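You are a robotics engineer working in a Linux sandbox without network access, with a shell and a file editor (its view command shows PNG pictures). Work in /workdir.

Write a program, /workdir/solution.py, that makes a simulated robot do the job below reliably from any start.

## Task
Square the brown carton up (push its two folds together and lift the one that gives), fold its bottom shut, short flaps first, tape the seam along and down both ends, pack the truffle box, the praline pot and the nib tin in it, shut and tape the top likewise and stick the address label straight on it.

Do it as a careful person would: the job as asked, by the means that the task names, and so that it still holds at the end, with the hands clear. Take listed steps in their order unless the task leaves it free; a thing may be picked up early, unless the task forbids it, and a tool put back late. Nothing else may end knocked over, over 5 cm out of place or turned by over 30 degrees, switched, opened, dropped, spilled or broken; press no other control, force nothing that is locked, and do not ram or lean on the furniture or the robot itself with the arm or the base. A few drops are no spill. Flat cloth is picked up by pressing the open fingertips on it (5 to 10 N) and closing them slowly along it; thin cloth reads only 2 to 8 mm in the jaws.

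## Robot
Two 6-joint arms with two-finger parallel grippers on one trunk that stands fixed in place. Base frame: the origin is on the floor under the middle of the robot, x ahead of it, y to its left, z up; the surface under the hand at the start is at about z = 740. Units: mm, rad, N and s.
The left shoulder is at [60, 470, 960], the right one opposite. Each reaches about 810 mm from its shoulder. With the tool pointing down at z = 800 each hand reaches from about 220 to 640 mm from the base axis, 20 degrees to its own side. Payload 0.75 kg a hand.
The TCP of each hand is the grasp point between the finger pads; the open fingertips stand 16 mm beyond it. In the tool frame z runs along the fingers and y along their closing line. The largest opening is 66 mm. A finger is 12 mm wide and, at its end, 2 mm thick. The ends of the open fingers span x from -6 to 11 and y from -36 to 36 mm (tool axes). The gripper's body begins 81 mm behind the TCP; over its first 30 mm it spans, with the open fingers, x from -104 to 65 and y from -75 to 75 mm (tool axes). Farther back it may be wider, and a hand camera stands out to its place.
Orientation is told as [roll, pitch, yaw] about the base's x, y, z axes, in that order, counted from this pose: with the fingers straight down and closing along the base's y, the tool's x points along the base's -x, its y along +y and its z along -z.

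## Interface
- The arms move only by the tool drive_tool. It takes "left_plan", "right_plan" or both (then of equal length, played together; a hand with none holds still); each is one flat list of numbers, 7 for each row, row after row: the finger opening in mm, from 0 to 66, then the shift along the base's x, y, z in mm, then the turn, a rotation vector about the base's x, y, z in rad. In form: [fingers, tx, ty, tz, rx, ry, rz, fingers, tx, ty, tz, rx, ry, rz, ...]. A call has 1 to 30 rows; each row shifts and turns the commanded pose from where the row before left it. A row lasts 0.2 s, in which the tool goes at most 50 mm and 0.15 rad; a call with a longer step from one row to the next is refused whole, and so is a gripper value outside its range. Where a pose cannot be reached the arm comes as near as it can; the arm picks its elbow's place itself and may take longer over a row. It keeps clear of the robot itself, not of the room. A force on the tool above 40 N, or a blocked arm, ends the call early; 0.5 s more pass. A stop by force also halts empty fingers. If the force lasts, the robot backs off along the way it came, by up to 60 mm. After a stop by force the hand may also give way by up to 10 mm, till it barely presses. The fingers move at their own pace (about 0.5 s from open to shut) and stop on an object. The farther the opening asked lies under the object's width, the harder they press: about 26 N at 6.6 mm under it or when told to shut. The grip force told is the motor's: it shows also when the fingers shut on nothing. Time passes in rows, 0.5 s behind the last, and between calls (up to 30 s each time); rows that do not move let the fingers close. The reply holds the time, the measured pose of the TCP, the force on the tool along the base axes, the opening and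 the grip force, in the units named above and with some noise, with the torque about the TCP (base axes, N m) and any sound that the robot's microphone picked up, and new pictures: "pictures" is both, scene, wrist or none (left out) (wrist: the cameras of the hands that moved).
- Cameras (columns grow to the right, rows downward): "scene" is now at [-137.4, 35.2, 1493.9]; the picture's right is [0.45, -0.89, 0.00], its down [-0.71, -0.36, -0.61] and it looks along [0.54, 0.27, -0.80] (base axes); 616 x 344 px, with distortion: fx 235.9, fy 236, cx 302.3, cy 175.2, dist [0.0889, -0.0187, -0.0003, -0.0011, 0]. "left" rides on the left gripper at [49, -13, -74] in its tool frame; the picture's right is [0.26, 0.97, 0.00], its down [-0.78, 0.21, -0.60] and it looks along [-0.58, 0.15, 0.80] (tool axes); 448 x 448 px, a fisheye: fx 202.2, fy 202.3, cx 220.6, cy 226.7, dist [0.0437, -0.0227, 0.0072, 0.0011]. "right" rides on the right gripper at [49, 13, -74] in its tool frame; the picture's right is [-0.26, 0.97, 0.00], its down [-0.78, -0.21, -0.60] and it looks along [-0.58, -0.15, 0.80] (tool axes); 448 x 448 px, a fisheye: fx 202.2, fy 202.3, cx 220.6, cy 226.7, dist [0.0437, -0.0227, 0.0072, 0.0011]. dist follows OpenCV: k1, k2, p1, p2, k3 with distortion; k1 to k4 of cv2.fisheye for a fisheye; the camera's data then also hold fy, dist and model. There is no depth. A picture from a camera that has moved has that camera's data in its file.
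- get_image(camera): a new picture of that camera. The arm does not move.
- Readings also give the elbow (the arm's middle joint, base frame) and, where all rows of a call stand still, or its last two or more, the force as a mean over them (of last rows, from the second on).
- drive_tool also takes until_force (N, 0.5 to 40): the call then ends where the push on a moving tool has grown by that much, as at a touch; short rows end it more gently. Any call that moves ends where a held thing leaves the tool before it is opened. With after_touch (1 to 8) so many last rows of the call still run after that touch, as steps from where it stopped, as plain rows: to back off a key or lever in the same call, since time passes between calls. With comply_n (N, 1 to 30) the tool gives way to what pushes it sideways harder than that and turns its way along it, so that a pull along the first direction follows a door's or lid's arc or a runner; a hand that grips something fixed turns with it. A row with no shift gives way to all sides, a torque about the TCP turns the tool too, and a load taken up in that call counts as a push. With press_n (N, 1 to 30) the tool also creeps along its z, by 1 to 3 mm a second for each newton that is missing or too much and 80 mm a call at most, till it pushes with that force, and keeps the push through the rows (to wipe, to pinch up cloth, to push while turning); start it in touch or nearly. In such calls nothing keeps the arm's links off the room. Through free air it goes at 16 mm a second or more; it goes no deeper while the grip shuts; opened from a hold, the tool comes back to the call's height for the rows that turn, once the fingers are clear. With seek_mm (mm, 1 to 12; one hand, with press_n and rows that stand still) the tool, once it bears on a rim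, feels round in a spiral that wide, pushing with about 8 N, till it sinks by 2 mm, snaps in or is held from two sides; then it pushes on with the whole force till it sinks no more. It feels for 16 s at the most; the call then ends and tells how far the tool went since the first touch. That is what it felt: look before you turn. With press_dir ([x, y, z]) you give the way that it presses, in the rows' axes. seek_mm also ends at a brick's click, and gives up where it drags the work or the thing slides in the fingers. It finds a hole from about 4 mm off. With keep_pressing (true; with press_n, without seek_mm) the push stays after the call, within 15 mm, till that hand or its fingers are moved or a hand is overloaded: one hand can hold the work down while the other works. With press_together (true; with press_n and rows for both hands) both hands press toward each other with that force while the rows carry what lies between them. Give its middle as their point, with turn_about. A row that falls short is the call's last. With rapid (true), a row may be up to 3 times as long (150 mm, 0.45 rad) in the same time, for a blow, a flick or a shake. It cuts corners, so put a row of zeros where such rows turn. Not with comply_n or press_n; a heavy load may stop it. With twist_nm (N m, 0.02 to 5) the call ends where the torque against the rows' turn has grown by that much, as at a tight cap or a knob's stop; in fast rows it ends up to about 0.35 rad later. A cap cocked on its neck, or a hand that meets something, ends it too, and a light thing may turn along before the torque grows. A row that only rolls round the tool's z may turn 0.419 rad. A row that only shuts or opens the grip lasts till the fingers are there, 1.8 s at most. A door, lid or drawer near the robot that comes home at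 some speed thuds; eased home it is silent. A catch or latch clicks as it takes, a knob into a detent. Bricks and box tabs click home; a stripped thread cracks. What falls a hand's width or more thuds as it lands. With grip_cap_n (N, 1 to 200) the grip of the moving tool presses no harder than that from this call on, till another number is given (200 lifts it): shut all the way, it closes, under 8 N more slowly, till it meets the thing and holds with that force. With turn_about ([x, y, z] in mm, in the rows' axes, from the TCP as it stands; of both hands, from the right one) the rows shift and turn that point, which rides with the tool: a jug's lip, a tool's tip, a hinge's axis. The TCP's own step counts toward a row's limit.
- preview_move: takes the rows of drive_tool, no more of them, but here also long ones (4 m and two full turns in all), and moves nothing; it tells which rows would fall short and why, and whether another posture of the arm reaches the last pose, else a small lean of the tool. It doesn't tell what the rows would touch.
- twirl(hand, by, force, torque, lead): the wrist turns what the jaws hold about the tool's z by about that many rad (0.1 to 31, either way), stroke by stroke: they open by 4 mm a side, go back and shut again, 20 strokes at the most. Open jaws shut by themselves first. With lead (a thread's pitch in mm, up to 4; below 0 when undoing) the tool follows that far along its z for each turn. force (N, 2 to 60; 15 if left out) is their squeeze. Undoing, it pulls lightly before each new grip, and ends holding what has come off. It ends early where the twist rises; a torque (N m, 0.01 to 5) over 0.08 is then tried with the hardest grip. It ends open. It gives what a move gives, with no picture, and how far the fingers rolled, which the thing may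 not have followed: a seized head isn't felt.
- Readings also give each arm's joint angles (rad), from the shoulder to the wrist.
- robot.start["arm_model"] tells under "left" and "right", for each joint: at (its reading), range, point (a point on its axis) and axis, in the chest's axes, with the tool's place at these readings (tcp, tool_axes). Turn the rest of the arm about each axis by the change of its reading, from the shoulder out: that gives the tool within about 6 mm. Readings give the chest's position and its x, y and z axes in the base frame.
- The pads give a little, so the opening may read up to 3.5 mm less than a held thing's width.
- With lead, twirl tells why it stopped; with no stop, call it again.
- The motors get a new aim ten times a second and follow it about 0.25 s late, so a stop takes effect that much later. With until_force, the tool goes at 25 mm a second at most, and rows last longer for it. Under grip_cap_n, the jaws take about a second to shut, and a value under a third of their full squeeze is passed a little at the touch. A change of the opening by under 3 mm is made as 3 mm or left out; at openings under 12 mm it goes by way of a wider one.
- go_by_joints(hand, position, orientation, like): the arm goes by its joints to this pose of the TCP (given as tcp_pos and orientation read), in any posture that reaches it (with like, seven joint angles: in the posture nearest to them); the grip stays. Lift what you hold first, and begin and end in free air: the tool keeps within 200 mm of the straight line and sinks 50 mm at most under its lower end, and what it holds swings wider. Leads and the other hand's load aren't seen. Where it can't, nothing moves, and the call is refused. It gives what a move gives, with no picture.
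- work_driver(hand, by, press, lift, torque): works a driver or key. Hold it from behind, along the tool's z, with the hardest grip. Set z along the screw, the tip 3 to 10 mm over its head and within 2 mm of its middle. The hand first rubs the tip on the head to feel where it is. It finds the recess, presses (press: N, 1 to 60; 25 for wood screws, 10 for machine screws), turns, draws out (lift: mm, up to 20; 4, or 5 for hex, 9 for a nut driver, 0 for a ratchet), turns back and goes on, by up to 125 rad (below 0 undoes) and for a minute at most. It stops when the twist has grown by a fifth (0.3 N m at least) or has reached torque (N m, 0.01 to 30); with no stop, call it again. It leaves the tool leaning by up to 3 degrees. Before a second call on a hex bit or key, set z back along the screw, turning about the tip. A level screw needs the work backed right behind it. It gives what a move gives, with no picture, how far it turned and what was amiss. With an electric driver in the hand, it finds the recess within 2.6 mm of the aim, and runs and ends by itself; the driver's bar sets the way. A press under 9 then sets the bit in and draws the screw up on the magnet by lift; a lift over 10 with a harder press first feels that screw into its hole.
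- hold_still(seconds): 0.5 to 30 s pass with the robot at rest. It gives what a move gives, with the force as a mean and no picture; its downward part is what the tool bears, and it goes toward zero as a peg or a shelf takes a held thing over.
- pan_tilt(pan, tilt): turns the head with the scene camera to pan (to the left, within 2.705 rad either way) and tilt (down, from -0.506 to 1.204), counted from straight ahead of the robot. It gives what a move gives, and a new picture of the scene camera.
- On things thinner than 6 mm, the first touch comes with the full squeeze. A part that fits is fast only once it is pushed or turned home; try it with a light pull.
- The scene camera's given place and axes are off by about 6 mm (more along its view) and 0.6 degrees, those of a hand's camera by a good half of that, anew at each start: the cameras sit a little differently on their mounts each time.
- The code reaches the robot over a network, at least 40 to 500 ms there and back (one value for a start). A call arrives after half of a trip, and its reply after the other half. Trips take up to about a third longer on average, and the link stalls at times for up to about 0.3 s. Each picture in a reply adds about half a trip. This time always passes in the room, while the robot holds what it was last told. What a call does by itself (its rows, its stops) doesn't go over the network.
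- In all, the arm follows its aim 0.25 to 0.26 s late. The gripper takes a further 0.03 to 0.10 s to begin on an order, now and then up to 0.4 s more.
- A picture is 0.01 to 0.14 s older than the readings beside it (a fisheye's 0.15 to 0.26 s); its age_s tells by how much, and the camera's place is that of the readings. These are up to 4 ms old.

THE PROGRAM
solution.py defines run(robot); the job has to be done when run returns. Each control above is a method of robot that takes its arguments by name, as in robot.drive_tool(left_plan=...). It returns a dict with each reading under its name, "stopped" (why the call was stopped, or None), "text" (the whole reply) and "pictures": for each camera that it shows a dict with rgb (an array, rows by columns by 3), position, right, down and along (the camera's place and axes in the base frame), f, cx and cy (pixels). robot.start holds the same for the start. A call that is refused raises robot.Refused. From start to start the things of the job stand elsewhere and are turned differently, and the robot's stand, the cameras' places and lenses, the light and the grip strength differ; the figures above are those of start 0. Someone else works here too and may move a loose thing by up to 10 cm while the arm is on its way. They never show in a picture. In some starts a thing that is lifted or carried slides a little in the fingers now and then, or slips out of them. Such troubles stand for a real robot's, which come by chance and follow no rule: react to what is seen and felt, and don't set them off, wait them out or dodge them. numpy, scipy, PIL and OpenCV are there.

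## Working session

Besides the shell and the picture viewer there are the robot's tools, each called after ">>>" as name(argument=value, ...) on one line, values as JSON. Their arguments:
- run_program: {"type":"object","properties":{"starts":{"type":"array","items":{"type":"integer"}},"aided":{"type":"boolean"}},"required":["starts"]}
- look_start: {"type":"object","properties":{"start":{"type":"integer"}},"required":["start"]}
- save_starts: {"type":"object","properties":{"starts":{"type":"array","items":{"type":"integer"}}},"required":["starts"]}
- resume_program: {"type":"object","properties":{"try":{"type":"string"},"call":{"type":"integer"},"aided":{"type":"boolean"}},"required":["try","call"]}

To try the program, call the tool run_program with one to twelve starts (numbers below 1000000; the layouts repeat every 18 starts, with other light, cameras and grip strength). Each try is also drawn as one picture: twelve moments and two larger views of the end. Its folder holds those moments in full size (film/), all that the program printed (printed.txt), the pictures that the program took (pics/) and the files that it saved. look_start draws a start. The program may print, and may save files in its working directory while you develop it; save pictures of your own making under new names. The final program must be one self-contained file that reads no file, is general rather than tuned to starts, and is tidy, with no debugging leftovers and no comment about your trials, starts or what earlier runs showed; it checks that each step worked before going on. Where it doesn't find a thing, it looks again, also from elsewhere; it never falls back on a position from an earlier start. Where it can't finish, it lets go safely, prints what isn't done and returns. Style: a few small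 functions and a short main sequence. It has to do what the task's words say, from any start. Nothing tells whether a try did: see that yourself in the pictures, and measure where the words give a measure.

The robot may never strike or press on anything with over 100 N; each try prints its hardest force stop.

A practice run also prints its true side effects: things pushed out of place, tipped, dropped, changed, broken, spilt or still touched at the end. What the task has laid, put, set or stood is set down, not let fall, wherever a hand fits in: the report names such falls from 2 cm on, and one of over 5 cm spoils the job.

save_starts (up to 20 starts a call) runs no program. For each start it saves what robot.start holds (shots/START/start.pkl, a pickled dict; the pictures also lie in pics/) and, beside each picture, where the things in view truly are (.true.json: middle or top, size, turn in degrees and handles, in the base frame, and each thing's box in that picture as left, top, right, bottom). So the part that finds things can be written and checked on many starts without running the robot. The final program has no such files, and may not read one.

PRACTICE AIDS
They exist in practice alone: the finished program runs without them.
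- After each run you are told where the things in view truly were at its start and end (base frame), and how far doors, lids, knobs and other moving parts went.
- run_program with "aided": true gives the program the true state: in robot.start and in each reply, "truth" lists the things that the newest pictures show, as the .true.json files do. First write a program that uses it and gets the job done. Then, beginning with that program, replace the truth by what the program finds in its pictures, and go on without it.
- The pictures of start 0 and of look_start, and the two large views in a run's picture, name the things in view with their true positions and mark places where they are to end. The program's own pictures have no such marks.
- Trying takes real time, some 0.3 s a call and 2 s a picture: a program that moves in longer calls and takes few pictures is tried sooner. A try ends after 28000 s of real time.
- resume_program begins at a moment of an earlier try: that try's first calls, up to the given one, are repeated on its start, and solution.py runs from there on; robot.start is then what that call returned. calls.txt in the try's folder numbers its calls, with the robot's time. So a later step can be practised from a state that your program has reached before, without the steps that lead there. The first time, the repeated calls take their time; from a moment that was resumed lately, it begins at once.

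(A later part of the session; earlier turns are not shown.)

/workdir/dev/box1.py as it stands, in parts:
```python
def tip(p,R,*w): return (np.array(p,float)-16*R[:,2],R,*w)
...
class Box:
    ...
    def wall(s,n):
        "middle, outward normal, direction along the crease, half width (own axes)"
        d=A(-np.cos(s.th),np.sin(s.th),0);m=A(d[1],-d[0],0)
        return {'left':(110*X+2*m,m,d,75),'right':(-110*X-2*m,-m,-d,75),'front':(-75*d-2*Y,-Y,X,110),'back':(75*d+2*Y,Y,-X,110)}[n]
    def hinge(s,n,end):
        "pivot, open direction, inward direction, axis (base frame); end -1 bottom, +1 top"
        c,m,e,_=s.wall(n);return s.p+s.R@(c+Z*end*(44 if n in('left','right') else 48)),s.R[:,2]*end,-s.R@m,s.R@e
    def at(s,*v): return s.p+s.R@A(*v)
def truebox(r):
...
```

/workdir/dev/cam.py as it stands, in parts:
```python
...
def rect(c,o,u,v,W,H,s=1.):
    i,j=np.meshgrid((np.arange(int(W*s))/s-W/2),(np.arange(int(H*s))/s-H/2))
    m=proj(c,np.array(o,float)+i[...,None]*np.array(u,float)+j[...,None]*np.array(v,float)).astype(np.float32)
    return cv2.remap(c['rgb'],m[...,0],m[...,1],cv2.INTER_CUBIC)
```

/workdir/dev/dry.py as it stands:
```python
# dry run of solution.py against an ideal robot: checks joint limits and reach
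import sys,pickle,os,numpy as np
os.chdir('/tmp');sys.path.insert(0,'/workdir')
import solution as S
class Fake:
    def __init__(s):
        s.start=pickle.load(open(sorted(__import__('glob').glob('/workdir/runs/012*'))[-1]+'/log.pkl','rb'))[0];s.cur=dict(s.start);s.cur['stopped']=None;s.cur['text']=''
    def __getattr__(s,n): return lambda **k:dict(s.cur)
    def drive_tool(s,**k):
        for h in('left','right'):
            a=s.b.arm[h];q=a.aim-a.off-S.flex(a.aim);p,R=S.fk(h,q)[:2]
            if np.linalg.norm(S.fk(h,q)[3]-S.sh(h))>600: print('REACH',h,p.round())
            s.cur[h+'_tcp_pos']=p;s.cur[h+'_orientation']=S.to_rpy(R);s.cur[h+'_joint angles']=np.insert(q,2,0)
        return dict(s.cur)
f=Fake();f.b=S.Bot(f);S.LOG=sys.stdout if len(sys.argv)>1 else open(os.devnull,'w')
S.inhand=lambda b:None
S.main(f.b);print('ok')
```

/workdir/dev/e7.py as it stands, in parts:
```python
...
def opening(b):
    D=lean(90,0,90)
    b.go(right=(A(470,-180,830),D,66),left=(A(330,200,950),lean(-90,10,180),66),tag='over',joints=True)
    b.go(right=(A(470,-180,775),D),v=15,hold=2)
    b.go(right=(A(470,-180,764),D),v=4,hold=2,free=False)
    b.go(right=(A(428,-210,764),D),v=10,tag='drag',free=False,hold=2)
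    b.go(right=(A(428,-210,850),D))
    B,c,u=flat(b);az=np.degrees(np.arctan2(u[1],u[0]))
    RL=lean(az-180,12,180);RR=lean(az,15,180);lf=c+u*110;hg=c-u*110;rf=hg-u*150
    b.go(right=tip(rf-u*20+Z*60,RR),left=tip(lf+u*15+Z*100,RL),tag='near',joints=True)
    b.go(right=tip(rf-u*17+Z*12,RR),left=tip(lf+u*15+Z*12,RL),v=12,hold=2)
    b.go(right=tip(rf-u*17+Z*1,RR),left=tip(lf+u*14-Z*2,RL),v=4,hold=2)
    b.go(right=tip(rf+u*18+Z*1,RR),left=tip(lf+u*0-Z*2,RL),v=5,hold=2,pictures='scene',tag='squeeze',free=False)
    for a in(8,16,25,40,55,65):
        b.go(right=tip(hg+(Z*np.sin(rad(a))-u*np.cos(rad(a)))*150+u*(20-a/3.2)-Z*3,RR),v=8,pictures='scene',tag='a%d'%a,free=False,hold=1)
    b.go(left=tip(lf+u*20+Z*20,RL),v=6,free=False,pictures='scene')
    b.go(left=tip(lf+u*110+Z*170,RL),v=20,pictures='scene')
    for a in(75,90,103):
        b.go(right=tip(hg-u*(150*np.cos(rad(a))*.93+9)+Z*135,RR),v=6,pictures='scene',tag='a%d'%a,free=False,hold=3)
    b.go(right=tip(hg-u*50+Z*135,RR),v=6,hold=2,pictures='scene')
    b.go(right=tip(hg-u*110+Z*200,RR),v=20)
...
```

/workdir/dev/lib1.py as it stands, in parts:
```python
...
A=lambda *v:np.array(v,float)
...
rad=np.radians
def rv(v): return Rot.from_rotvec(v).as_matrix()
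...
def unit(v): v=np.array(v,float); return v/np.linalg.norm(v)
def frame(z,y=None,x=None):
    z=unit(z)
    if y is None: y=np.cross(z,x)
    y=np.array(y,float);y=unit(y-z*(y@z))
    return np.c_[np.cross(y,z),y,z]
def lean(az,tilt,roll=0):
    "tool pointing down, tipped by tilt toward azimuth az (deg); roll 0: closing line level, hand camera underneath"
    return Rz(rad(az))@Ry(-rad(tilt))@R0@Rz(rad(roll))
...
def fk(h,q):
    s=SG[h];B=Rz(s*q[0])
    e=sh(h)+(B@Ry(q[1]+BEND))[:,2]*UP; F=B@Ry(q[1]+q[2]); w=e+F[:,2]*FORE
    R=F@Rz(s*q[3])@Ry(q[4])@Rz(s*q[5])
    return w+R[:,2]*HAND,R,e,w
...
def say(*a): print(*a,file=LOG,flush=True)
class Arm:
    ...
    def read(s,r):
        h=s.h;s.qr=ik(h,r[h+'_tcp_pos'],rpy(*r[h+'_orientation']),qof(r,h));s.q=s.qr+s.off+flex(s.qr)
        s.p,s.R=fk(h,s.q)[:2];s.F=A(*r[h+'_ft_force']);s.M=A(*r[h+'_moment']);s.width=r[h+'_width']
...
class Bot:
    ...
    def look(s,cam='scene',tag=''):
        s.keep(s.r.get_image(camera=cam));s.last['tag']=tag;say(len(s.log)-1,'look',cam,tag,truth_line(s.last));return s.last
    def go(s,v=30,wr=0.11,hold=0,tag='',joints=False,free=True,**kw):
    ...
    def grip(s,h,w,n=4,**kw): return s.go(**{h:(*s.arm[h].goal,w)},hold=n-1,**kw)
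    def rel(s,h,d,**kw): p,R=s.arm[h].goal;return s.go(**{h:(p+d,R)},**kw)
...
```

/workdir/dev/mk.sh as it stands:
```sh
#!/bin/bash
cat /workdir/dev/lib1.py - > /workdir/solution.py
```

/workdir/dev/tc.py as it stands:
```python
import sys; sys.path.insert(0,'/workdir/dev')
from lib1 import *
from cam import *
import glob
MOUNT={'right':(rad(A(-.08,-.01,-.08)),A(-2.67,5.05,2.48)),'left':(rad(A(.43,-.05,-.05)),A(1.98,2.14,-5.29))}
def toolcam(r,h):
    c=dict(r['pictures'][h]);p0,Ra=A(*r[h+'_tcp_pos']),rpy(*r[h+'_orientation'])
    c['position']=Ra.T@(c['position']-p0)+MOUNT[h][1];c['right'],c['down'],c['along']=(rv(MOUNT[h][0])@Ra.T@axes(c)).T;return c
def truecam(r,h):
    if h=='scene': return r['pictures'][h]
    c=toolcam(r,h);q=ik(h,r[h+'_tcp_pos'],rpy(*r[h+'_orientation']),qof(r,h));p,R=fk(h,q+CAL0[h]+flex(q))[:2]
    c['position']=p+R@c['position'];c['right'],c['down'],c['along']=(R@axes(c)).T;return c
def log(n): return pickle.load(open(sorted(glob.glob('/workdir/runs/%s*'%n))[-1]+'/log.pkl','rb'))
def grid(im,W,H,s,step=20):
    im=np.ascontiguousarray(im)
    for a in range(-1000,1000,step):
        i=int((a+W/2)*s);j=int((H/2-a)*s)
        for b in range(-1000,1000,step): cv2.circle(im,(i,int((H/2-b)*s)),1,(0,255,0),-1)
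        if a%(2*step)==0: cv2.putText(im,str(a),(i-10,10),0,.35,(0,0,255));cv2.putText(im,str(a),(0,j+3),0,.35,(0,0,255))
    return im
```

View /tmp/m.png

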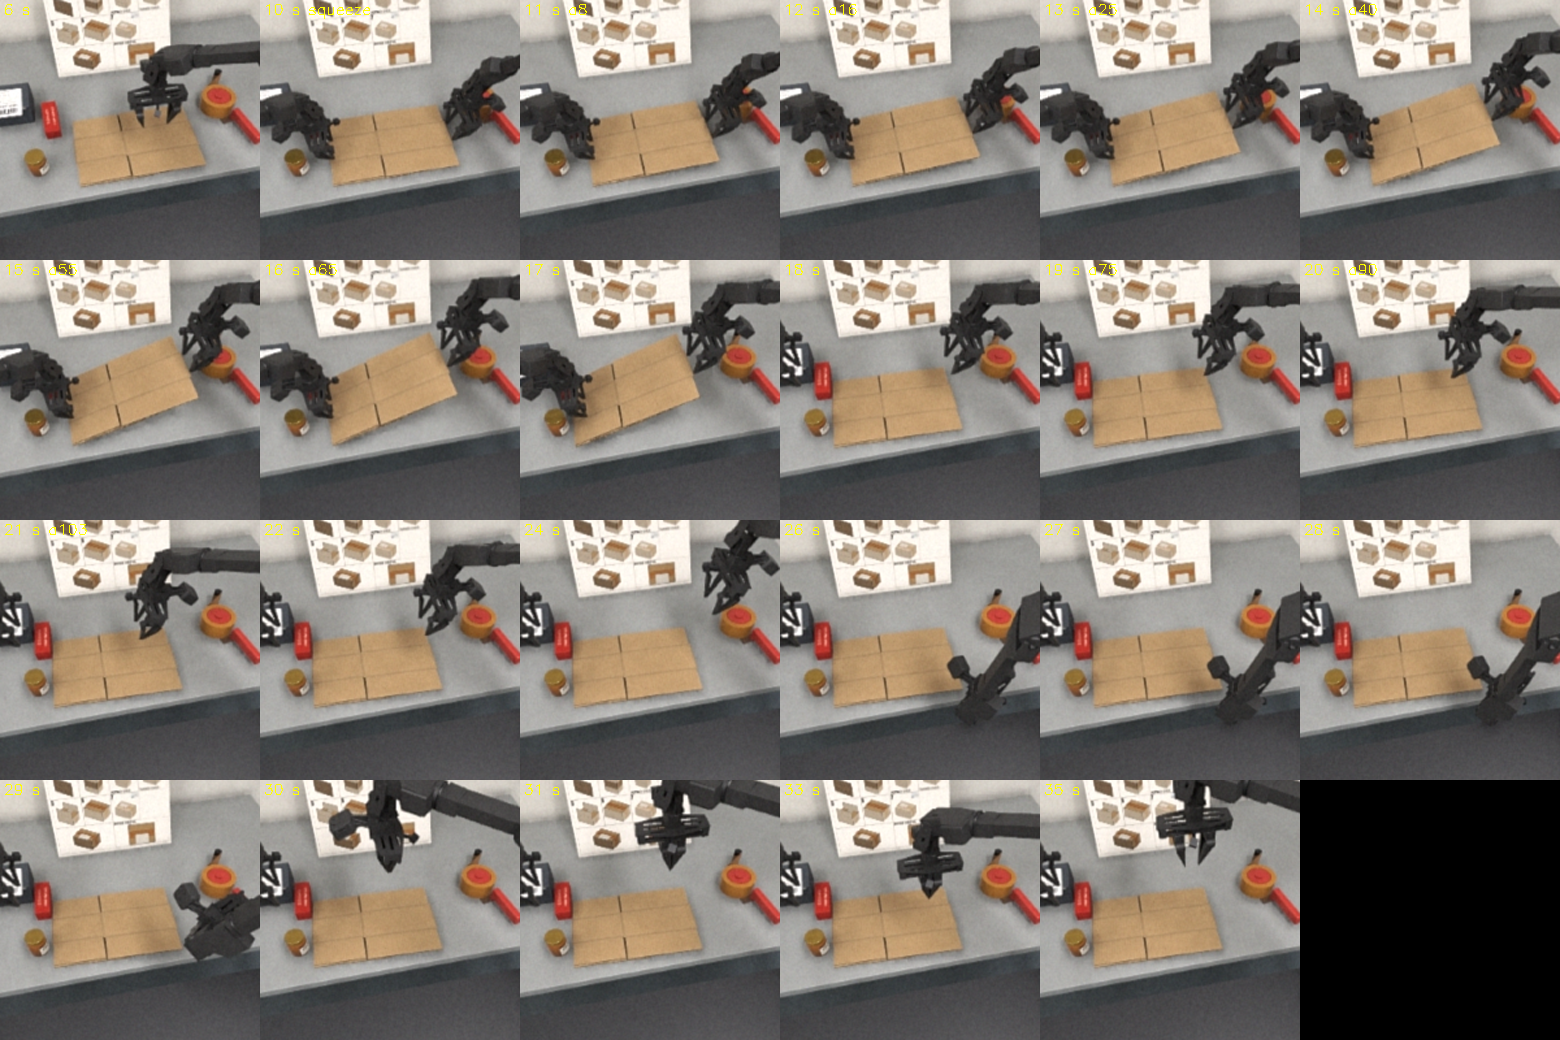

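```bash
cd /workdir; cat > dev/e8.py <<'E'
def main(b):
    RL=lean(-90,80,180)
    b.go(left=(A(350,20,980),RL,66),right=(A(350,-150,1000),lean(90,0,0),40),joints=True,hold=2)
    for w,R,z in((40,lean(90,0,0),960),(40,lean(0,0,0),960),(0,lean(0,0,0),960),(66,lean(-90,0,0),960)):
        b.go(right=(A(360,-90,z-10),R,w),joints=True,hold=3,wr=.14);b.look('left')
E
cat dev/box1.py dev/e8.py | dev/mk.sh; python3 dev/dry.py
```

```text
ok
```

>>> run_program(starts=[0], aided=true)

```text
start 0: the program ran to its end; ended at 16 s after 9 calls; force stops 0; side effects: none; picture: runs/018_start0/film.png
truly, at the start (base frame, mm): truffle box middle [578.0, 88.0, 757.0], turned 3.0 degrees; brown carton inside top [438.0, -55.0, 818.0], turned -90.0 degrees; praline pot middle [405.0, 134.0, 773.0], turned 6.0 degrees; nib tin middle [380.0, 346.0, 776.0], turned 5.0 degrees; address label middle [615.0, 200.0, 815.0], turned -90.0 degrees; brown carton left bottom flap middle [398.0, -20.0, 748.0], turned to 0.0 degrees (shut 90.0, open 0.0); brown carton front bottom flap middle [394.0, -55.0, 742.0], turned to 0.0 degrees (shut 90.0, open 0.0); brown carton back bottom flap middle [394.0, -205.0, 751.0], turned to 0.0 degrees (shut 90.0, open 0.0); brown carton left wall middle [480.0, -20.0, 748.0], turned to 2.0 degrees (shut 90.0, open 0.0); brown carton back wall middle [480.0, -205.0, 751.0], turned to 178.0 degrees (shut 90.0, open 0.0); brown carton left top flap middle [562.0, -20.0, 748.0], turned to 0.0 degrees (shut 90.0, open 0.0); brown carton front top flap middle [566.0, -55.0, 742.0], turned to 0.0 degrees (shut 90.0, open 0.0)
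truly, at the end (base frame, mm): brown carton middle [480.0, -55.0, 742.0], turned -90.0 degrees; truffle box middle [578.0, 88.0, 757.0], turned 3.0 degrees; brown carton inside top [438.0, -55.0, 818.0], turned -90.0 degrees; praline pot middle [405.0, 134.0, 773.0], turned 6.0 degrees; nib tin middle [380.0, 346.0, 776.0], turned 5.0 degrees; address label middle [615.0, 200.0, 815.0], turned -90.0 degrees; brown carton front bottom flap middle [394.0, -55.0, 742.0], turned to 0.0 degrees (shut 90.0, open 0.0); brown carton left bottom flap middle [398.0, -20.0, 748.0], turned to 0.0 degrees (shut 90.0, open 0.0); brown carton back bottom flap middle [394.0, -205.0, 751.0], turned to 0.0 degrees (shut 90.0, open 0.0); brown carton left wall middle [480.0, -20.0, 748.0], turned to 2.0 degrees (shut 90.0, open 0.0); brown carton back wall middle [480.0, -205.0, 751.0], turned to 178.0 degrees (shut 90.0, open 0.0); brown carton left top flap middle [562.0, -20.0, 748.0], turned to 0.0 degrees (shut 90.0, open 0.0); brown carton front top flap middle [566.0, -55.0, 742.0], turned to 0.0 degrees (shut 90.0, open 0.0); brown carton back top flap middle [566.0, -205.0, 751.0], turned to 0.0 degrees (shut 90.0, open 0.0); label feeder middle [641.0, 200.0, 777.0], turned -90.0 degrees; red tape gun middle [504.0, -466.0, 769.0], turned 10.0 degrees
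truly, parts that move: brown carton left bottom flap turns from 90 (shut) to 0 (open) degrees: 0 at the start, 0 to 0 on the way, 0 at the end; brown carton front bottom flap turns from 90 (shut) to 0 (open) degrees: 0 at the start, 0 to 0 on the way, 0 at the end; brown carton back bottom flap turns from 90 (shut) to 0 (open) degrees: 0 at the start, 0 to 0 on the way, 0 at the end; brown carton left wall turns from 90 (shut) to 0 (open) degrees: 2 at the start, 2 to 2 on the way, 2 at the end; brown carton back wall turns from 90 (shut) to 0 (open) degrees: 178 at the start, 178 to 178 on the way, 178 at the end; brown carton left top flap turns from 90 (shut) to 0 (open) degrees: 0 at the start, 0 to 0 on the way, 0 at the end; brown carton front top flap turns from 90 (shut) to 0 (open) degrees: 0 at the start, 0 to 0 on the way, 0 at the end; brown carton back top flap turns from 90 (shut) to 0 (open) degrees: 0 at the start, 0 to 0 on the way, 0 at the end
```

```bash
cd /workdir; cut -c1-150 $(ls -d runs/*|tail -1)/log.txt | grep -v taken; python3 - <<'E'
import sys;sys.path.insert(0,'/workdir/dev')
from tc import *
L=log('018');ims=[]
for r0,r in zip(L,L[1:]):
    if 'left' in (r.get('pictures') or {}) and 'q_right' in r0:
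        d=dict(r0);d['pictures']=r['pictures'];c=truecam(d,'left');p,R=fk('right',r0['q_right'])[:2]
        k=0 if abs(R[1,0])<.5 else 1
        o=p-R[:,2]*50
        if k==0: o=o+Y*r0['right_width']/2
        im=rect(c,o,R[:,k],R[:,2],200,160,3.8)[:,:,::-1]
        im=(255*(im/255.)**.5).astype(np.uint8);im=np.ascontiguousarray(im)
        for a in range(-100,100,10):
            cv2.putText(im,str(a),(int((a+100)*3.8)-8,10),0,.33,(0,0,255))
            for z in range(-130,30,10): cv2.circle(im,(int((a+100)*3.8),int((z+130)*3.8)),1,(0,255,0),-1);cv2.putText(im,str(z),(0,int((z+130)*3.8)+3),0,.33,(0,0,255))
        ims.append(im)
cv2.imwrite('/tmp/m.png',np.vstack([np.hstack(ims[:2]),np.hstack(ims[2:4])]))
E
```

```text
1  t5  L [355  18 978] e[ 4.6 -1.6 -1.8] 0.6d F[2 0 3] w66.0 R [ 350 -149  999] e[ 0.4  1.4 -0.8] 0.6d F[5 7 1] w40.0 | 
2  t7  R [360 -91 949] e[-0.4 -0.6 -1. ] 0.1d F[-4 -7 -1] w40.0 | 
3 look left  fbf=0 lbf=0 bbf=0 lw=2 bw=178 ltf=0 ftf=0 btf=0
4  t10  R [360 -88 949] e[ 0.1  2.3 -0.6] 0.3d F[-2 -2  0] w40.0 | 
5 look left  fbf=0 lbf=0 bbf=0 lw=2 bw=178 ltf=0 ftf=0 btf=0
6  t12  R [360 -88 947] e[-0.2  1.7 -2.7] 0.2d F[2 4 0] w0.0 | 
7 look left  fbf=0 lbf=0 bbf=0 lw=2 bw=178 ltf=0 ftf=0 btf=0
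8  t16  R [360 -91 947] e[-0.4 -0.6 -2.5] 0.7d F[-1 -2 -1] w65.5 | 
9 look left  fbf=0 lbf=0 bbf=0 lw=2 bw=178 ltf=0 ftf=0 btf=0
```

View /tmp/m.png

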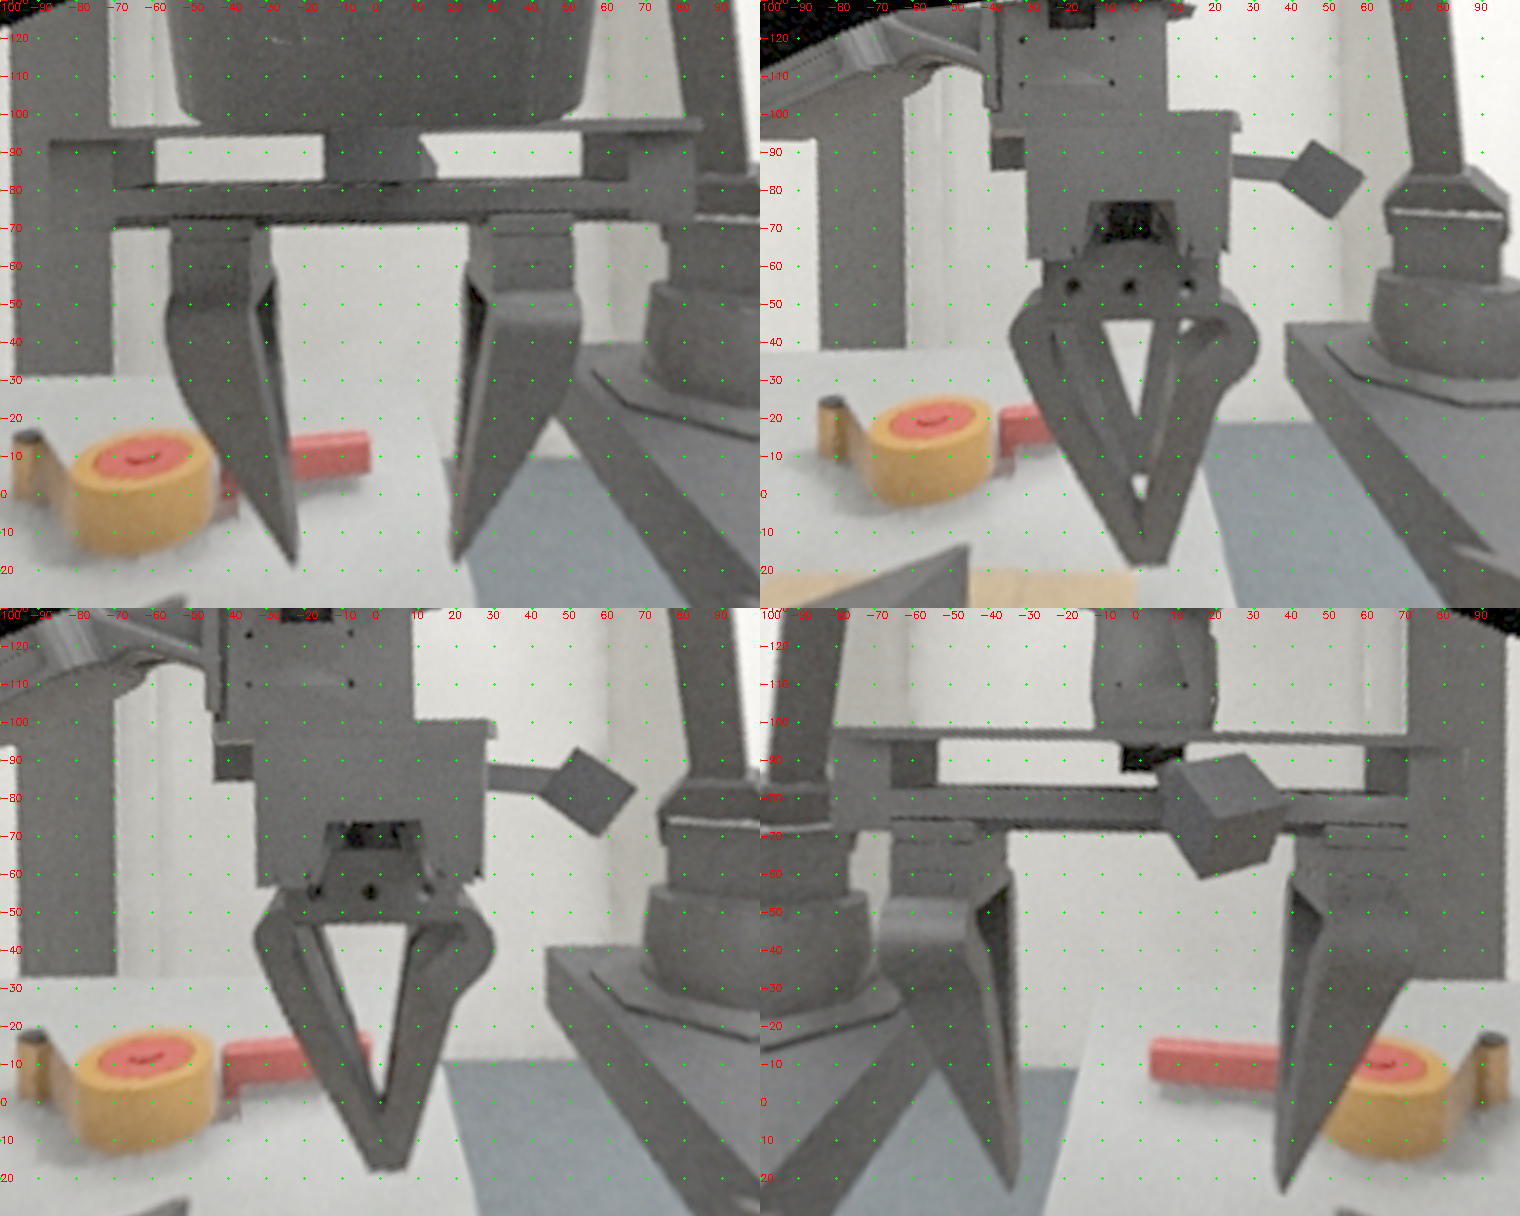

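```bash
cd /workdir
python3 - <<'E'
s=open('dev/e7.py').read()
s=s.replace("RL=lean(az-180,12,180);RR=lean(az,15,180)","RL=lean(az-180,10,180);RR=lean(az,26,0)")
s=s.replace("D=lean(90,0,90)","D=lean(90,0,0)")
s=s.replace("""    b.go(right=tip(rf-u*17+Z*1,RR),left=tip(lf+u*14-Z*2,RL),v=4,hold=2)
    b.go(right=tip(rf+u*18+Z*1,RR),left=tip(lf+u*0-Z*2,RL),v=5,hold=2,pictures='scene',tag='squeeze',free=False)
""","""    b.go(right=tip(rf-u*17+Z*4,RR),left=tip(lf+u*12+Z*2,RL),v=4,hold=2)
    b.go(left=tip(lf+u*12-Z*9,RL),v=4,hold=2,free=False)
    b.go(right=tip(rf+u*22+Z*4,RR),v=5,hold=2,pictures='scene',tag='squeeze',free=False)
""")
s=s.replace("tag='a%d'%a,free=False,hold=1)","tag='a%d'%a,free=False,hold=1);say('    L',b.L.p,b.L.F)")
open('dev/e7.py','w').write(s)
E
cat dev/box1.py dev/e7.py | dev/mk.sh
```

```text
(no output)
```

>>> run_program(starts=[0], aided=true)

```text
start 0: the program ran to its end; ended at 78 s after 37 calls; force stops 0; side effects: none; picture: runs/019_start0/film.png
truly, at the start (base frame, mm): truffle box middle [578.0, 88.0, 757.0], turned 3.0 degrees; brown carton inside top [438.0, -55.0, 818.0], turned -90.0 degrees; praline pot middle [405.0, 134.0, 773.0], turned 6.0 degrees; nib tin middle [380.0, 346.0, 776.0], turned 5.0 degrees; address label middle [615.0, 200.0, 815.0], turned -90.0 degrees; brown carton left bottom flap middle [398.0, -20.0, 748.0], turned to 0.0 degrees (shut 90.0, open 0.0); brown carton front bottom flap middle [394.0, -55.0, 742.0], turned to 0.0 degrees (shut 90.0, open 0.0); brown carton back bottom flap middle [394.0, -205.0, 751.0], turned to 0.0 degrees (shut 90.0, open 0.0); brown carton left wall middle [480.0, -20.0, 748.0], turned to 2.0 degrees (shut 90.0, open 0.0); brown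 carton back wall middle [480.0, -205.0, 751.0], turned to 178.0 degrees (shut 90.0, open 0.0); brown carton left top flap middle [562.0, -20.0, 748.0], turned to 0.0 degrees (shut 90.0, open 0.0); brown carton front top flap middle [566.0, -55.0, 742.0], turned to 0.0 degrees (shut 90.0, open 0.0)
truly, at the end (base frame, mm): truffle box middle [577.0, 104.0, 757.0], turned -6.0 degrees; brown carton inside top [402.0, -7.0, 818.0], turned -98.0 degrees; praline pot middle [405.0, 134.0, 773.0], turned 6.0 degrees; nib tin middle [380.0, 346.0, 776.0], turned 5.0 degrees; address label middle [615.0, 200.0, 815.0], turned -90.0 degrees; brown carton left wall middle [450.0, 25.0, 765.0], turned to 14.6 degrees (shut 90.0, open 0.0); brown carton left bottom flap middle [368.0, 36.0, 764.0], turned to 0.1 degrees (shut 90.0, open 0.0); brown carton left top flap middle [531.0, 13.0, 765.0], turned to -0.1 degrees (shut 90.0, open 0.0); brown carton back wall middle [423.0, -157.0, 784.0], turned to 165.4 degrees (shut 90.0, open 0.0); label feeder middle [641.0, 200.0, 777.0], turned -90.0 degrees; brown carton back bottom flap middle [338.0, -144.0, 783.0], turned to 0.4 degrees (shut 90.0, open 0.0); brown carton front bottom flap middle [359.0, -1.0, 742.0], turned to 0.4 degrees (shut 90.0, open 0.0); brown carton back top flap middle [509.0, -169.0, 783.0], turned to 0.0 degrees (shut 90.0, open 0.0); brown carton right bottom flap middle [336.0, -182.0, 761.0], turned to 0.2 degrees (shut 90.0, open 0.0); brown carton front top flap middle [530.0, -25.0, 742.0], turned to 0.2 degrees (shut 90.0, open 0.0); red tape gun middle [504.0, -466.0, 769.0], turned 10.0 degrees
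truly, parts that move: brown carton left bottom flap turns from 90 (shut) to 0 (open) degrees: 0 at the start, 0 to 0.1 on the way, 0.1 at the end; brown carton front bottom flap turns from 90 (shut) to 0 (open) degrees: 0 at the start, 0 to 0.4 on the way, 0.4 at the end; brown carton back bottom flap turns from 90 (shut) to 0 (open) degrees: 0 at the start, 0 to 0.4 on the way, 0.4 at the end; brown carton left wall turns from 90 (shut) to 0 (open) degrees: 2 at the start, 2 to 57.2 on the way, 14.6 at the end; brown carton back wall turns from 90 (shut) to 0 (open) degrees: 178 at the start, 122.8 to 178 on the way, 165.4 at the end; brown carton left top flap turns from 90 (shut) to 0 (open) degrees: 0 at the start, -0.1 to 0 on the way, -0.1 at the end; brown carton front top flap turns from 90 (shut) to 0 (open) degrees: 0 at the start, 0 to 0.2 on the way, 0.2 at the end; brown carton back top flap turns from 90 (shut) to 0 (open) degrees: 0 at the start, 0 to 0 on the way, 0 at the end
```

```bash
cd /workdir; cut -c1-170 $(ls -d runs/*|tail -1)/log.txt | grep -v taken | tail -n +10; S=260 N=6 W=100 C=[400,-120,860] python3 dev/show.py - scene
```

```text
9  t20  L [461  46 763] e[ 1.  -0.7  0.9] 0.3d F[-2  3  2] w66.0 R [ 447 -360  762] e[-0.4  1.2 -0.8] 0.2d F[-4  0  3] w66.0 | 
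10  t22  L [461  46 753] e[ 0.9 -1.1  2.7] 0.4d F[-8  8  6] w66.0 | 
11 squeeze t24  R [ 454 -336  761] e[  6.1 -12.9  -1. ] 1.2d F[-6 -6  3] w66.0 | lw=2 ltf=0 bw=178 lbf=0 btf=0 ftf=0 bbf=0 fbf=0
12 a8 t26  R [ 456 -336  778] e[ 7.3 -9.9  1.6] 1.2d F[ 5 -3 -6] w66.0 | lw=2 ltf=0 bw=178 lbf=0 btf=0 ftf=0 fbf=0 bbf=0
    L [468.54  54.19 753.64] [-5.6  8.8  6.5]
13 a16 t27  R [ 454 -333  799] e[ 5.6 -9.6  2. ] 1.0d F[ 4 -4 -5] w66.0 | lw=2 ltf=0 bw=178 lbf=0 btf=0 ftf=-0 fbf=0 bbf=0
    L [468.64  54.09 753.64] [-5.2  9.7  7.1]
14 a25 t28  R [ 455 -331  820] e[  6.4 -12.2   1.2] 1.2d F[ 0 -4 -5] w66.0 | lw=2 ltf=0 lbf=0 bw=178 btf=0 ftf=-0 fbf=0 bbf=0
    L [468.64  54.09 753.64] [-5.2  9.3  7.8]
15 a40 t30  R [ 460 -324  853] e[ 11.  -21.5   1.5] 1.8d F[ 1 -8 -4] w66.0 | lw=2 ltf=0 lbf=0 bw=178 btf=0 ftf=-0 fbf=0 bbf=0
    L [468.64  54.09 753.54] [-4.3  8.8  7.9]
16 a55 t32  R [ 461 -298  883] e[ 10.9 -20.    5.1] 2.0d F[ 0 -6 -2] w66.0 | lw=35 ltf=0 lbf=0 bw=145 rbf=0 btf=0 ftf=-0 fbf=0 bbf=0
    L [468.85  55.09 753.52] [-2.2  8.3  7.1]
17 a65 t34  R [ 456 -266  896] e[ 6.1 -7.4  4.3] 1.1d F[ 1 -2 -3] w66.0 | lw=56 ltf=0 lbf=0 bw=124 rbf=0 btf=0 ftf=0 bbf=0 fbf=0
    L [468.95  54.88 753.52] [-3.6  6.6  7.2]
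18  t35  L [463  61 771] e[ 2.5  6.3 -8.7] 1.1d F[11 -6 -7] w66.0 | lw=57 rw=57 ltf=0 lbf=0 bw=123 rbf=0 btf=0 bbf=0 ftf=0 fbf=0
19  t38  L [465 145 930] e[1.7 0.2 0.3] 0.3d F[ 9 -6  0] w66.0 | btf=0 bw=165 rbf=0 bbf=0 lw=15 lbf=0 ltf=-0 fbf=0 ftf=0
20 a75 t40  R [ 455 -241  897] e[ 4.3 -1.3  3.2] 0.7d F[-5 -2  0] w66.0 | bw=165 btf=0 bbf=0 rbf=0 lw=15 lbf=0 ltf=-0 fbf=0 ftf=0
21 a90 t42  R [ 456 -205  896] e[ 3.5 -1.2  3.1] 0.8d F[-4 -3  0] w66.0 | bw=165 btf=0 bbf=0 rbf=0 lw=15 lbf=0 ltf=-0 ftf=0 fbf=0
22 a103 t45  R [ 458 -172  897] e[5.2 0.6 4. ] 0.8d F[-6 -3 -1] w66.0 | bw=165 btf=0 bbf=0 rbf=0 lw=15 ftf=0 lbf=0 ltf=-0 fbf=0
23  t48  R [ 456 -244  898] e[4.8 0.6 4.4] 0.3d F[ 7  2 -2] w66.0 | bw=165 btf=0 bbf=0 rbf=0 lw=15 lbf=0 ltf=-0 fbf=0 ftf=0
24  t50  R [ 451 -305  959] e[ 2.  -0.4  0.8] 0.6d F[ 1  1 -4] w66.0 | 
25 look scene  lw=15 lbf=0 btf=0 bw=165 ltf=-0 rbf=0 bbf=0 fbf=0 ftf=0
    box [434. -85. 763.] a [0.14 0.99 0.  ] c [ 0.99 -0.14  0.  ] th 15 n9 e1.1
   >> right hand out of reach, approached as far as the arm can: row 25 (row 25: the arm would meet the robot's body; short by 3.0 mm and 0.087 rad)
26  t56  R [ 278 -362  837] e[ 10.7 -97.8 -26.9] 69.6d F[1 0 1] w35.9 | 
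[ 1.07  0.49  2.23 -0.77  1.41  0.47]
   >> right hand out of reach, approached as far as the arm can: row 1 (row 1: the arm would meet the robot's body; short by 19.0 mm and 0.105 rad)
27  t56  R [ 277 -362  837] e[  10.6 -228.    52.9] 69.6d F[1 0 2] w35.9 | rbf=0 lw=15 lbf=0 rw=15 bbf=0 ltf=-0 bw=165 fbf=0 rtf=0
   >> right hand out of reach, approached as far as the arm can: row 1 (row 1: the arm would meet the robot's body; short by 12.0 mm and 0.052 rad)
28  t57  R [ 278 -362  836] e[ -94.1 -212.7   52.3] 69.5d F[ 0 -1  2] w35.9 | rbf=0 lw=15 lbf=0 rw=15 bbf=0 ltf=-0 bw=165 fbf=0 rtf=0
29  t59  R [ 279 -362  835] e[ 1.   0.2 -0.7] 0.6d F[-1 -1  2] w0.0 | rbf=0 lw=15 lbf=0 bbf=0 ltf=-0 bw=165 fbf=0 btf=0
30  t62  R [ 279 -361  948] e[0.9 1.  2.3] 0.7d F[ 2  2 -2] w0.0 | lw=15 lbf=0 ltf=-0 rbf=0 fbf=0 bbf=0 bw=165 btf=0
    box [434. -85. 763.] a [0.14 0.99 0.  ] c [ 0.99 -0.14  0.  ] th 15 n8 e1.1
31  t66  R [ 400 -130 1010] e[ 0.3  0.3 -0.2] 0.4d F[-7 -5 -2] w0.0 | lw=15 lbf=0 bw=165 ltf=-0 bbf=0 btf=0 rbf=0 fbf=0 ftf=0
    box [434. -85. 763.] a [0.14 0.99 0.  ] c [ 0.99 -0.14  0.  ] th 15 n9 e1.1
[ 0.79  0.44  1.13 -0.01  1.58 -0.64]
32  t70  R [ 401 -177 1010] e[ 0.7  3.  -0.4] 0.3d F[7 6 1] w0.0 | lw=15 lbf=0 bw=165 ltf=-0 bbf=0 btf=0 rbf=0 fbf=0 ftf=0
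    box [434. -85. 763.] a [0.14 0.99 0.  ] c [ 0.99 -0.14  0.  ] th 15 n9 e1.1
[ 0.71  0.31  1.32 -0.    1.51  0.71]
33  t72  R [ 400 -179  935] e[0.1 0.9 0.3] 0.4d F[ 0 -1  3] w0.0 | 
34  t74  R [ 400 -180  916] e[ 0.  -0.2 -0.5] 0.4d F[1 0 2] w0.0 | bw=165 bbf=0 rbf=0 btf=0 lw=15 lbf=0 ltf=-0 fbf=0 ftf=0
    box [434. -85. 763.] a [0.14 0.99 0.  ] c [ 0.99 -0.14  0.  ] th 15 n9 e1.1
35  t76  R [ 400 -180  916] e[ 0.2 -0.1 -0.8] 0.4d F[0 0 3] w29.9 | 
36  t78  R [ 400 -182 1028] e[ 0.  -1.8  0.7] 0.2d F[ 1  1 -3] w29.9 | lw=15 lbf=0 ltf=-0 bw=165 bbf=0 fbf=0 btf=0 rbf=0 ftf=0
    box [434. -85. 763.] a [0.14 0.99 0.  ] c [ 0.99 -0.14  0.  ] th 15 n9 e1.1
```

View /tmp/m.png

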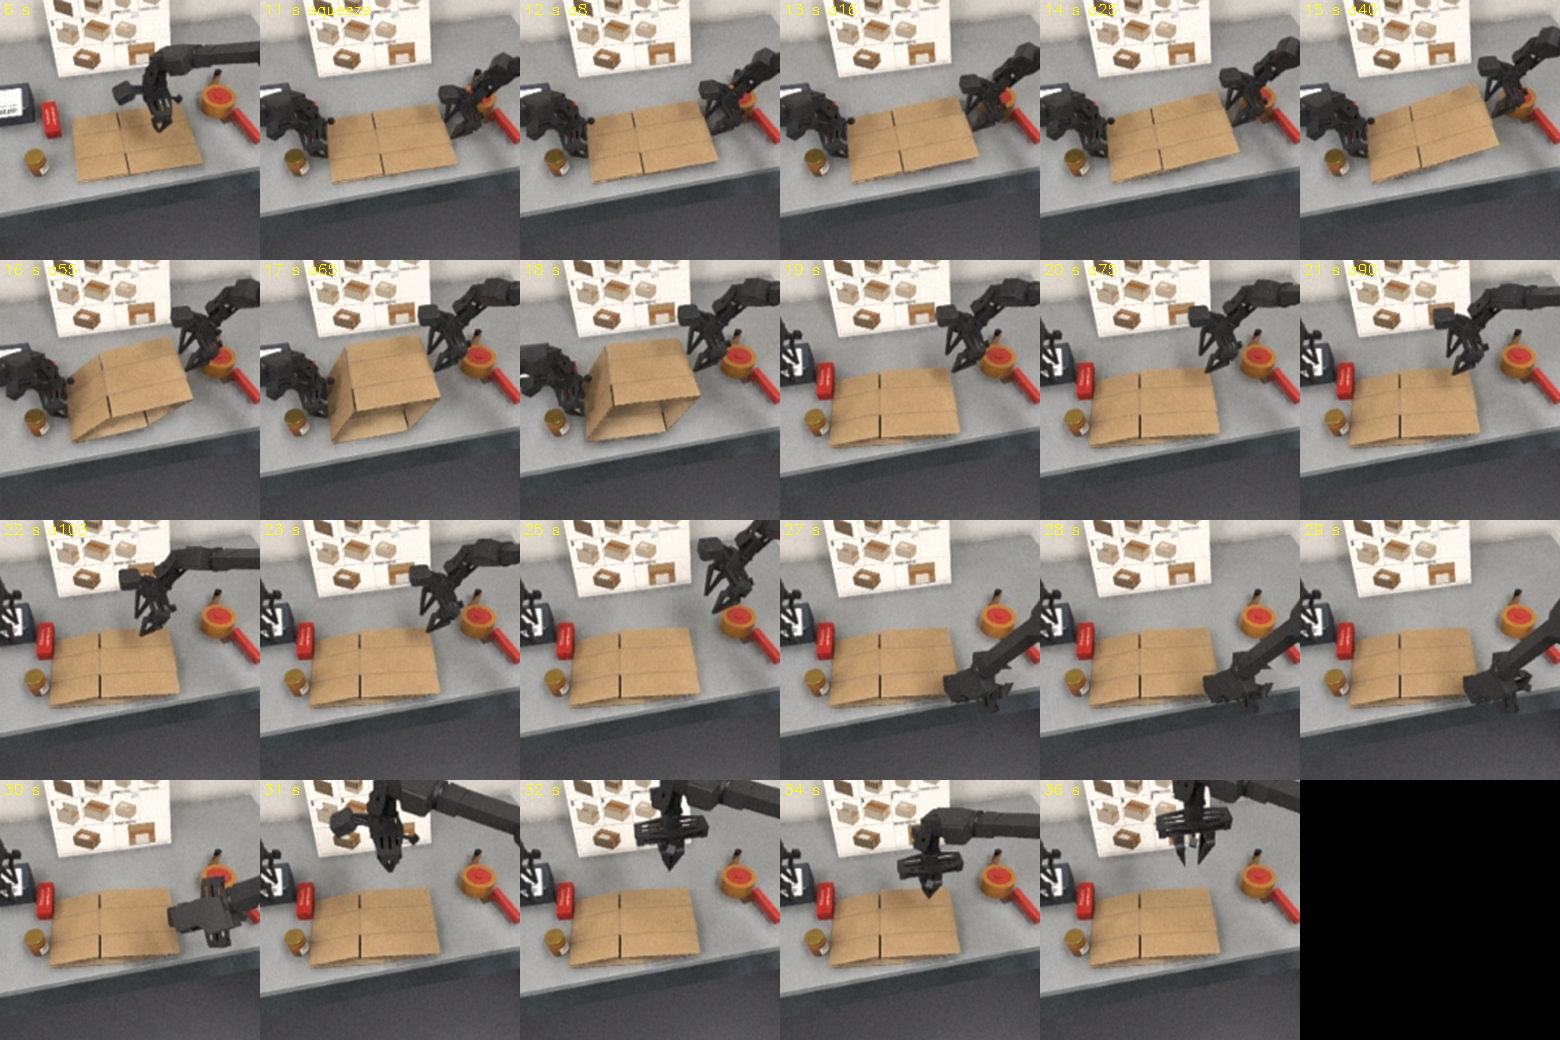

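```bash
cd /workdir
cat > dev/e9.py <<'E'
def flat(b):
    B=truebox(b.look());return B,B.at(*B.wall('front')[0])*A(1,1,0)+Z*744,unit(B.R[:,0]*A(1,1,0))
def opening(b):
    D=lean(0,0,0)
    b.go(right=(A(470,-180,830),D,66),left=(A(330,200,950),lean(-90,10,0),66),tag='over',joints=True)
    b.go(right=(A(470,-180,775),D),v=15,hold=2)
    b.go(right=(A(470,-180,764),D),v=4,hold=2,free=False)
    b.go(right=(A(395,-205,764),D),v=10,tag='drag',free=False,hold=2)
    b.go(right=(A(395,-205,850),D))
    B,c,u=flat(b);az=np.degrees(np.arctan2(u[1],u[0]))
    RL=lambda t:lean(az-180,t,0);RR=lean(az,26,0);lf=c+u*110;rf=c-u*260
    b.go(right=tip(rf-u*20+Z*80,RR),left=tip(lf+u*15+Z*100,RL(10)),tag='near',joints=True)
    b.go(right=tip(rf-u*17+Z*12,RR),left=tip(lf+u*13+Z*12,RL(10)),v=12,hold=2)
    b.go(right=tip(rf-u*17+Z*4,RR),left=tip(lf+u*10+Z*2,RL(10)),v=4,hold=2)
    b.go(left=tip(lf+u*10-Z*11,RL(10)),v=4,hold=2,free=False)
    b.go(right=tip(rf+u*22+Z*4,RR),v=5,hold=2,pictures='scene',tag='squeeze',free=False)
    arc=lambda a:(Z*np.sin(rad(a))-u*np.cos(rad(a)))*150-u*220
    b.go(right=[tip(lf+arc(a)+u*(26-a/5)-Z*3,RR) for a in(8,16,25,40,55)],v=6,pictures='scene',tag='a55',free=False,hold=2);say('    L',b.L.p,b.L.F)
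    for d,a,t in((0,58,12),(70,60,14),(100,75,32),(125,90,45),(140,102,52)):
        o=lf-u*d
        b.go(left=tip(o+u*4+Z*2,RL(t)),right=tip(o+arc(a)+u*0-Z*(3+(a-55)*.2),RR),v=6,pictures='scene',tag='a%d'%a,free=False,hold=2);truebox(b.last)
    b.go(right=tip(o+arc(85)-u*25-Z*10,RR),v=6,hold=2,pictures='scene')
    b.go(right=tip(o+arc(85)-u*50+Z*60,RR),left=tip(o+u*35+Z*10,RL(48)),v=15,free=False)
    b.go(left=tip(o+u*80+Z*170,RL(30)),v=20)
    b.go(left=(A(330,200,1000),lean(-60,20)),joints=True)
def stand(b):
    B=truebox(b.look());P,d,n,e=B.hinge('back',-1);d=unit(d*A(1,1,0))
    D=frame(-d,y=-Z)
    b.go(right=(P+d*40+Z*150,D,36),joints=True);say(b.R.q)
    b.go(right=(P+d*110+Z*90,D))
    b.go(right=(P+d*110,D),hold=2,pictures='both')
    b.go(right=(P+d*6,D),v=12,hold=2,pictures='both')
    b.grip('right',0,pictures='both',free=False)
    b.rel('right',Z*110,v=12,pictures='both',hold=2);truebox(b.last)
    D2=rv(np.cross(-d,-Z)*np.pi/2)@D
    b.go(right=(A(400,-180,1010),D2),wr=.08,hold=2,pictures='both');truebox(b.last);say(b.R.q)
    D3=frame(-Z,y=Y)
    b.go(right=(A(400,-180,1010),D3),wr=.08,hold=2,pictures='both');truebox(b.last);say(b.R.q)
    b.go(right=(A(400,-180,935),D3),v=15,hold=2)
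    b.go(right=(A(400,-180,917),D3),v=4,hold=2,pictures='both');truebox(b.last)
    b.grip('right',30,free=False)
    b.rel('right',Z*110,v=15,pictures='both');truebox(b.last)
def main(b):
    b.r.pan_tilt(pan=-0.2,tilt=0.95)
    opening(b);stand(b)
E
cat dev/box1.py dev/e9.py | dev/mk.sh
```

```text
(no output)
```

>>> run_program(starts=[0], aided=true)

```text
start 0: the program ran to its end; ended at 54 s after 23 calls; force stops 0; side effects: none; picture: runs/020_start0/film.png
truly, at the start (base frame, mm): truffle box middle [578.0, 88.0, 757.0], turned 3.0 degrees; brown carton inside top [438.0, -55.0, 818.0], turned -90.0 degrees; praline pot middle [405.0, 134.0, 773.0], turned 6.0 degrees; nib tin middle [380.0, 346.0, 776.0], turned 5.0 degrees; address label middle [615.0, 200.0, 815.0], turned -90.0 degrees; brown carton left bottom flap middle [398.0, -20.0, 748.0], turned to 0.0 degrees (shut 90.0, open 0.0); brown carton front bottom flap middle [394.0, -55.0, 742.0], turned to 0.0 degrees (shut 90.0, open 0.0); brown carton back bottom flap middle [394.0, -205.0, 751.0], turned to 0.0 degrees (shut 90.0, open 0.0); brown carton left wall middle [480.0, -20.0, 748.0], turned to 2.0 degrees (shut 90.0, open 0.0); brown carton back wall middle [480.0, -205.0, 751.0], turned to 178.0 degrees (shut 90.0, open 0.0); brown carton left top flap middle [562.0, -20.0, 748.0], turned to 0.0 degrees (shut 90.0, open 0.0); brown carton front top flap middle [566.0, -55.0, 742.0], turned to 0.0 degrees (shut 90.0, open 0.0)
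truly, at the end (base frame, mm): brown carton middle [411.0, -205.0, 742.0], turned -92.0 degrees; truffle box middle [578.0, 88.0, 757.0], turned 3.0 degrees; brown carton inside top [369.0, -204.0, 818.0], turned -92.0 degrees; praline pot middle [405.0, 134.0, 773.0], turned 6.0 degrees; nib tin middle [380.0, 346.0, 776.0], turned 5.0 degrees; address label middle [615.0, 200.0, 815.0], turned -90.0 degrees; brown carton back wall middle [407.0, -319.0, 844.0], turned to 139.2 degrees (shut 90.0, open 0.0); brown carton back top flap middle [494.0, -321.0, 844.0], turned to 0.0 degrees (shut 90.0, open 0.0); brown carton back bottom flap middle [321.0, -316.0, 844.0], turned to 0.0 degrees (shut 90.0, open 0.0); brown carton right wall middle [406.0, -373.0, 791.0], turned to 40.8 degrees (shut 90.0, open 0.0); brown carton right top flap middle [488.0, -376.0, 791.0], turned to -0.0 degrees (shut 90.0, open 0.0); brown carton right bottom flap middle [323.0, -370.0, 791.0], turned to -0.0 degrees (shut 90.0, open 0.0); red tape gun middle [504.0, -466.0, 769.0], turned 10.0 degrees; brown carton left wall middle [413.0, -151.0, 794.0], turned to 40.8 degrees (shut 90.0, open 0.0); brown carton front bottom flap middle [325.0, -203.0, 742.0], turned to 0.0 degrees (shut 90.0, open 0.0); brown carton left top flap middle [495.0, -153.0, 794.0], turned to 0.0 degrees (shut 90.0, open 0.0)
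truly, parts that move: brown carton left bottom flap turns from 90 (shut) to 0 (open) degrees: 0 at the start, 0 to 0 on the way, 0 at the end; brown carton front bottom flap turns from 90 (shut) to 0 (open) degrees: 0 at the start, 0 to 0 on the way, 0 at the end; brown carton back bottom flap turns from 90 (shut) to 0 (open) degrees: 0 at the start, 0 to 0 on the way, 0 at the end; brown carton left wall turns from 90 (shut) to 0 (open) degrees: 2 at the start, 2 to 101.4 on the way, 40.8 at the end; brown carton back wall turns from 90 (shut) to 0 (open) degrees: 178 at the start, 78.6 to 178 on the way, 139.2 at the end; brown carton left top flap turns from 90 (shut) to 0 (open) degrees: 0 at the start, 0 to 0 on the way, 0 at the end; brown carton front top flap turns from 90 (shut) to 0 (open) degrees: 0 at the start, 0 to 0.1 on the way, 0.1 at the end; brown carton back top flap turns from 90 (shut) to 0 (open) degrees: 0 at the start, 0 to 0 on the way, 0 at the end
```

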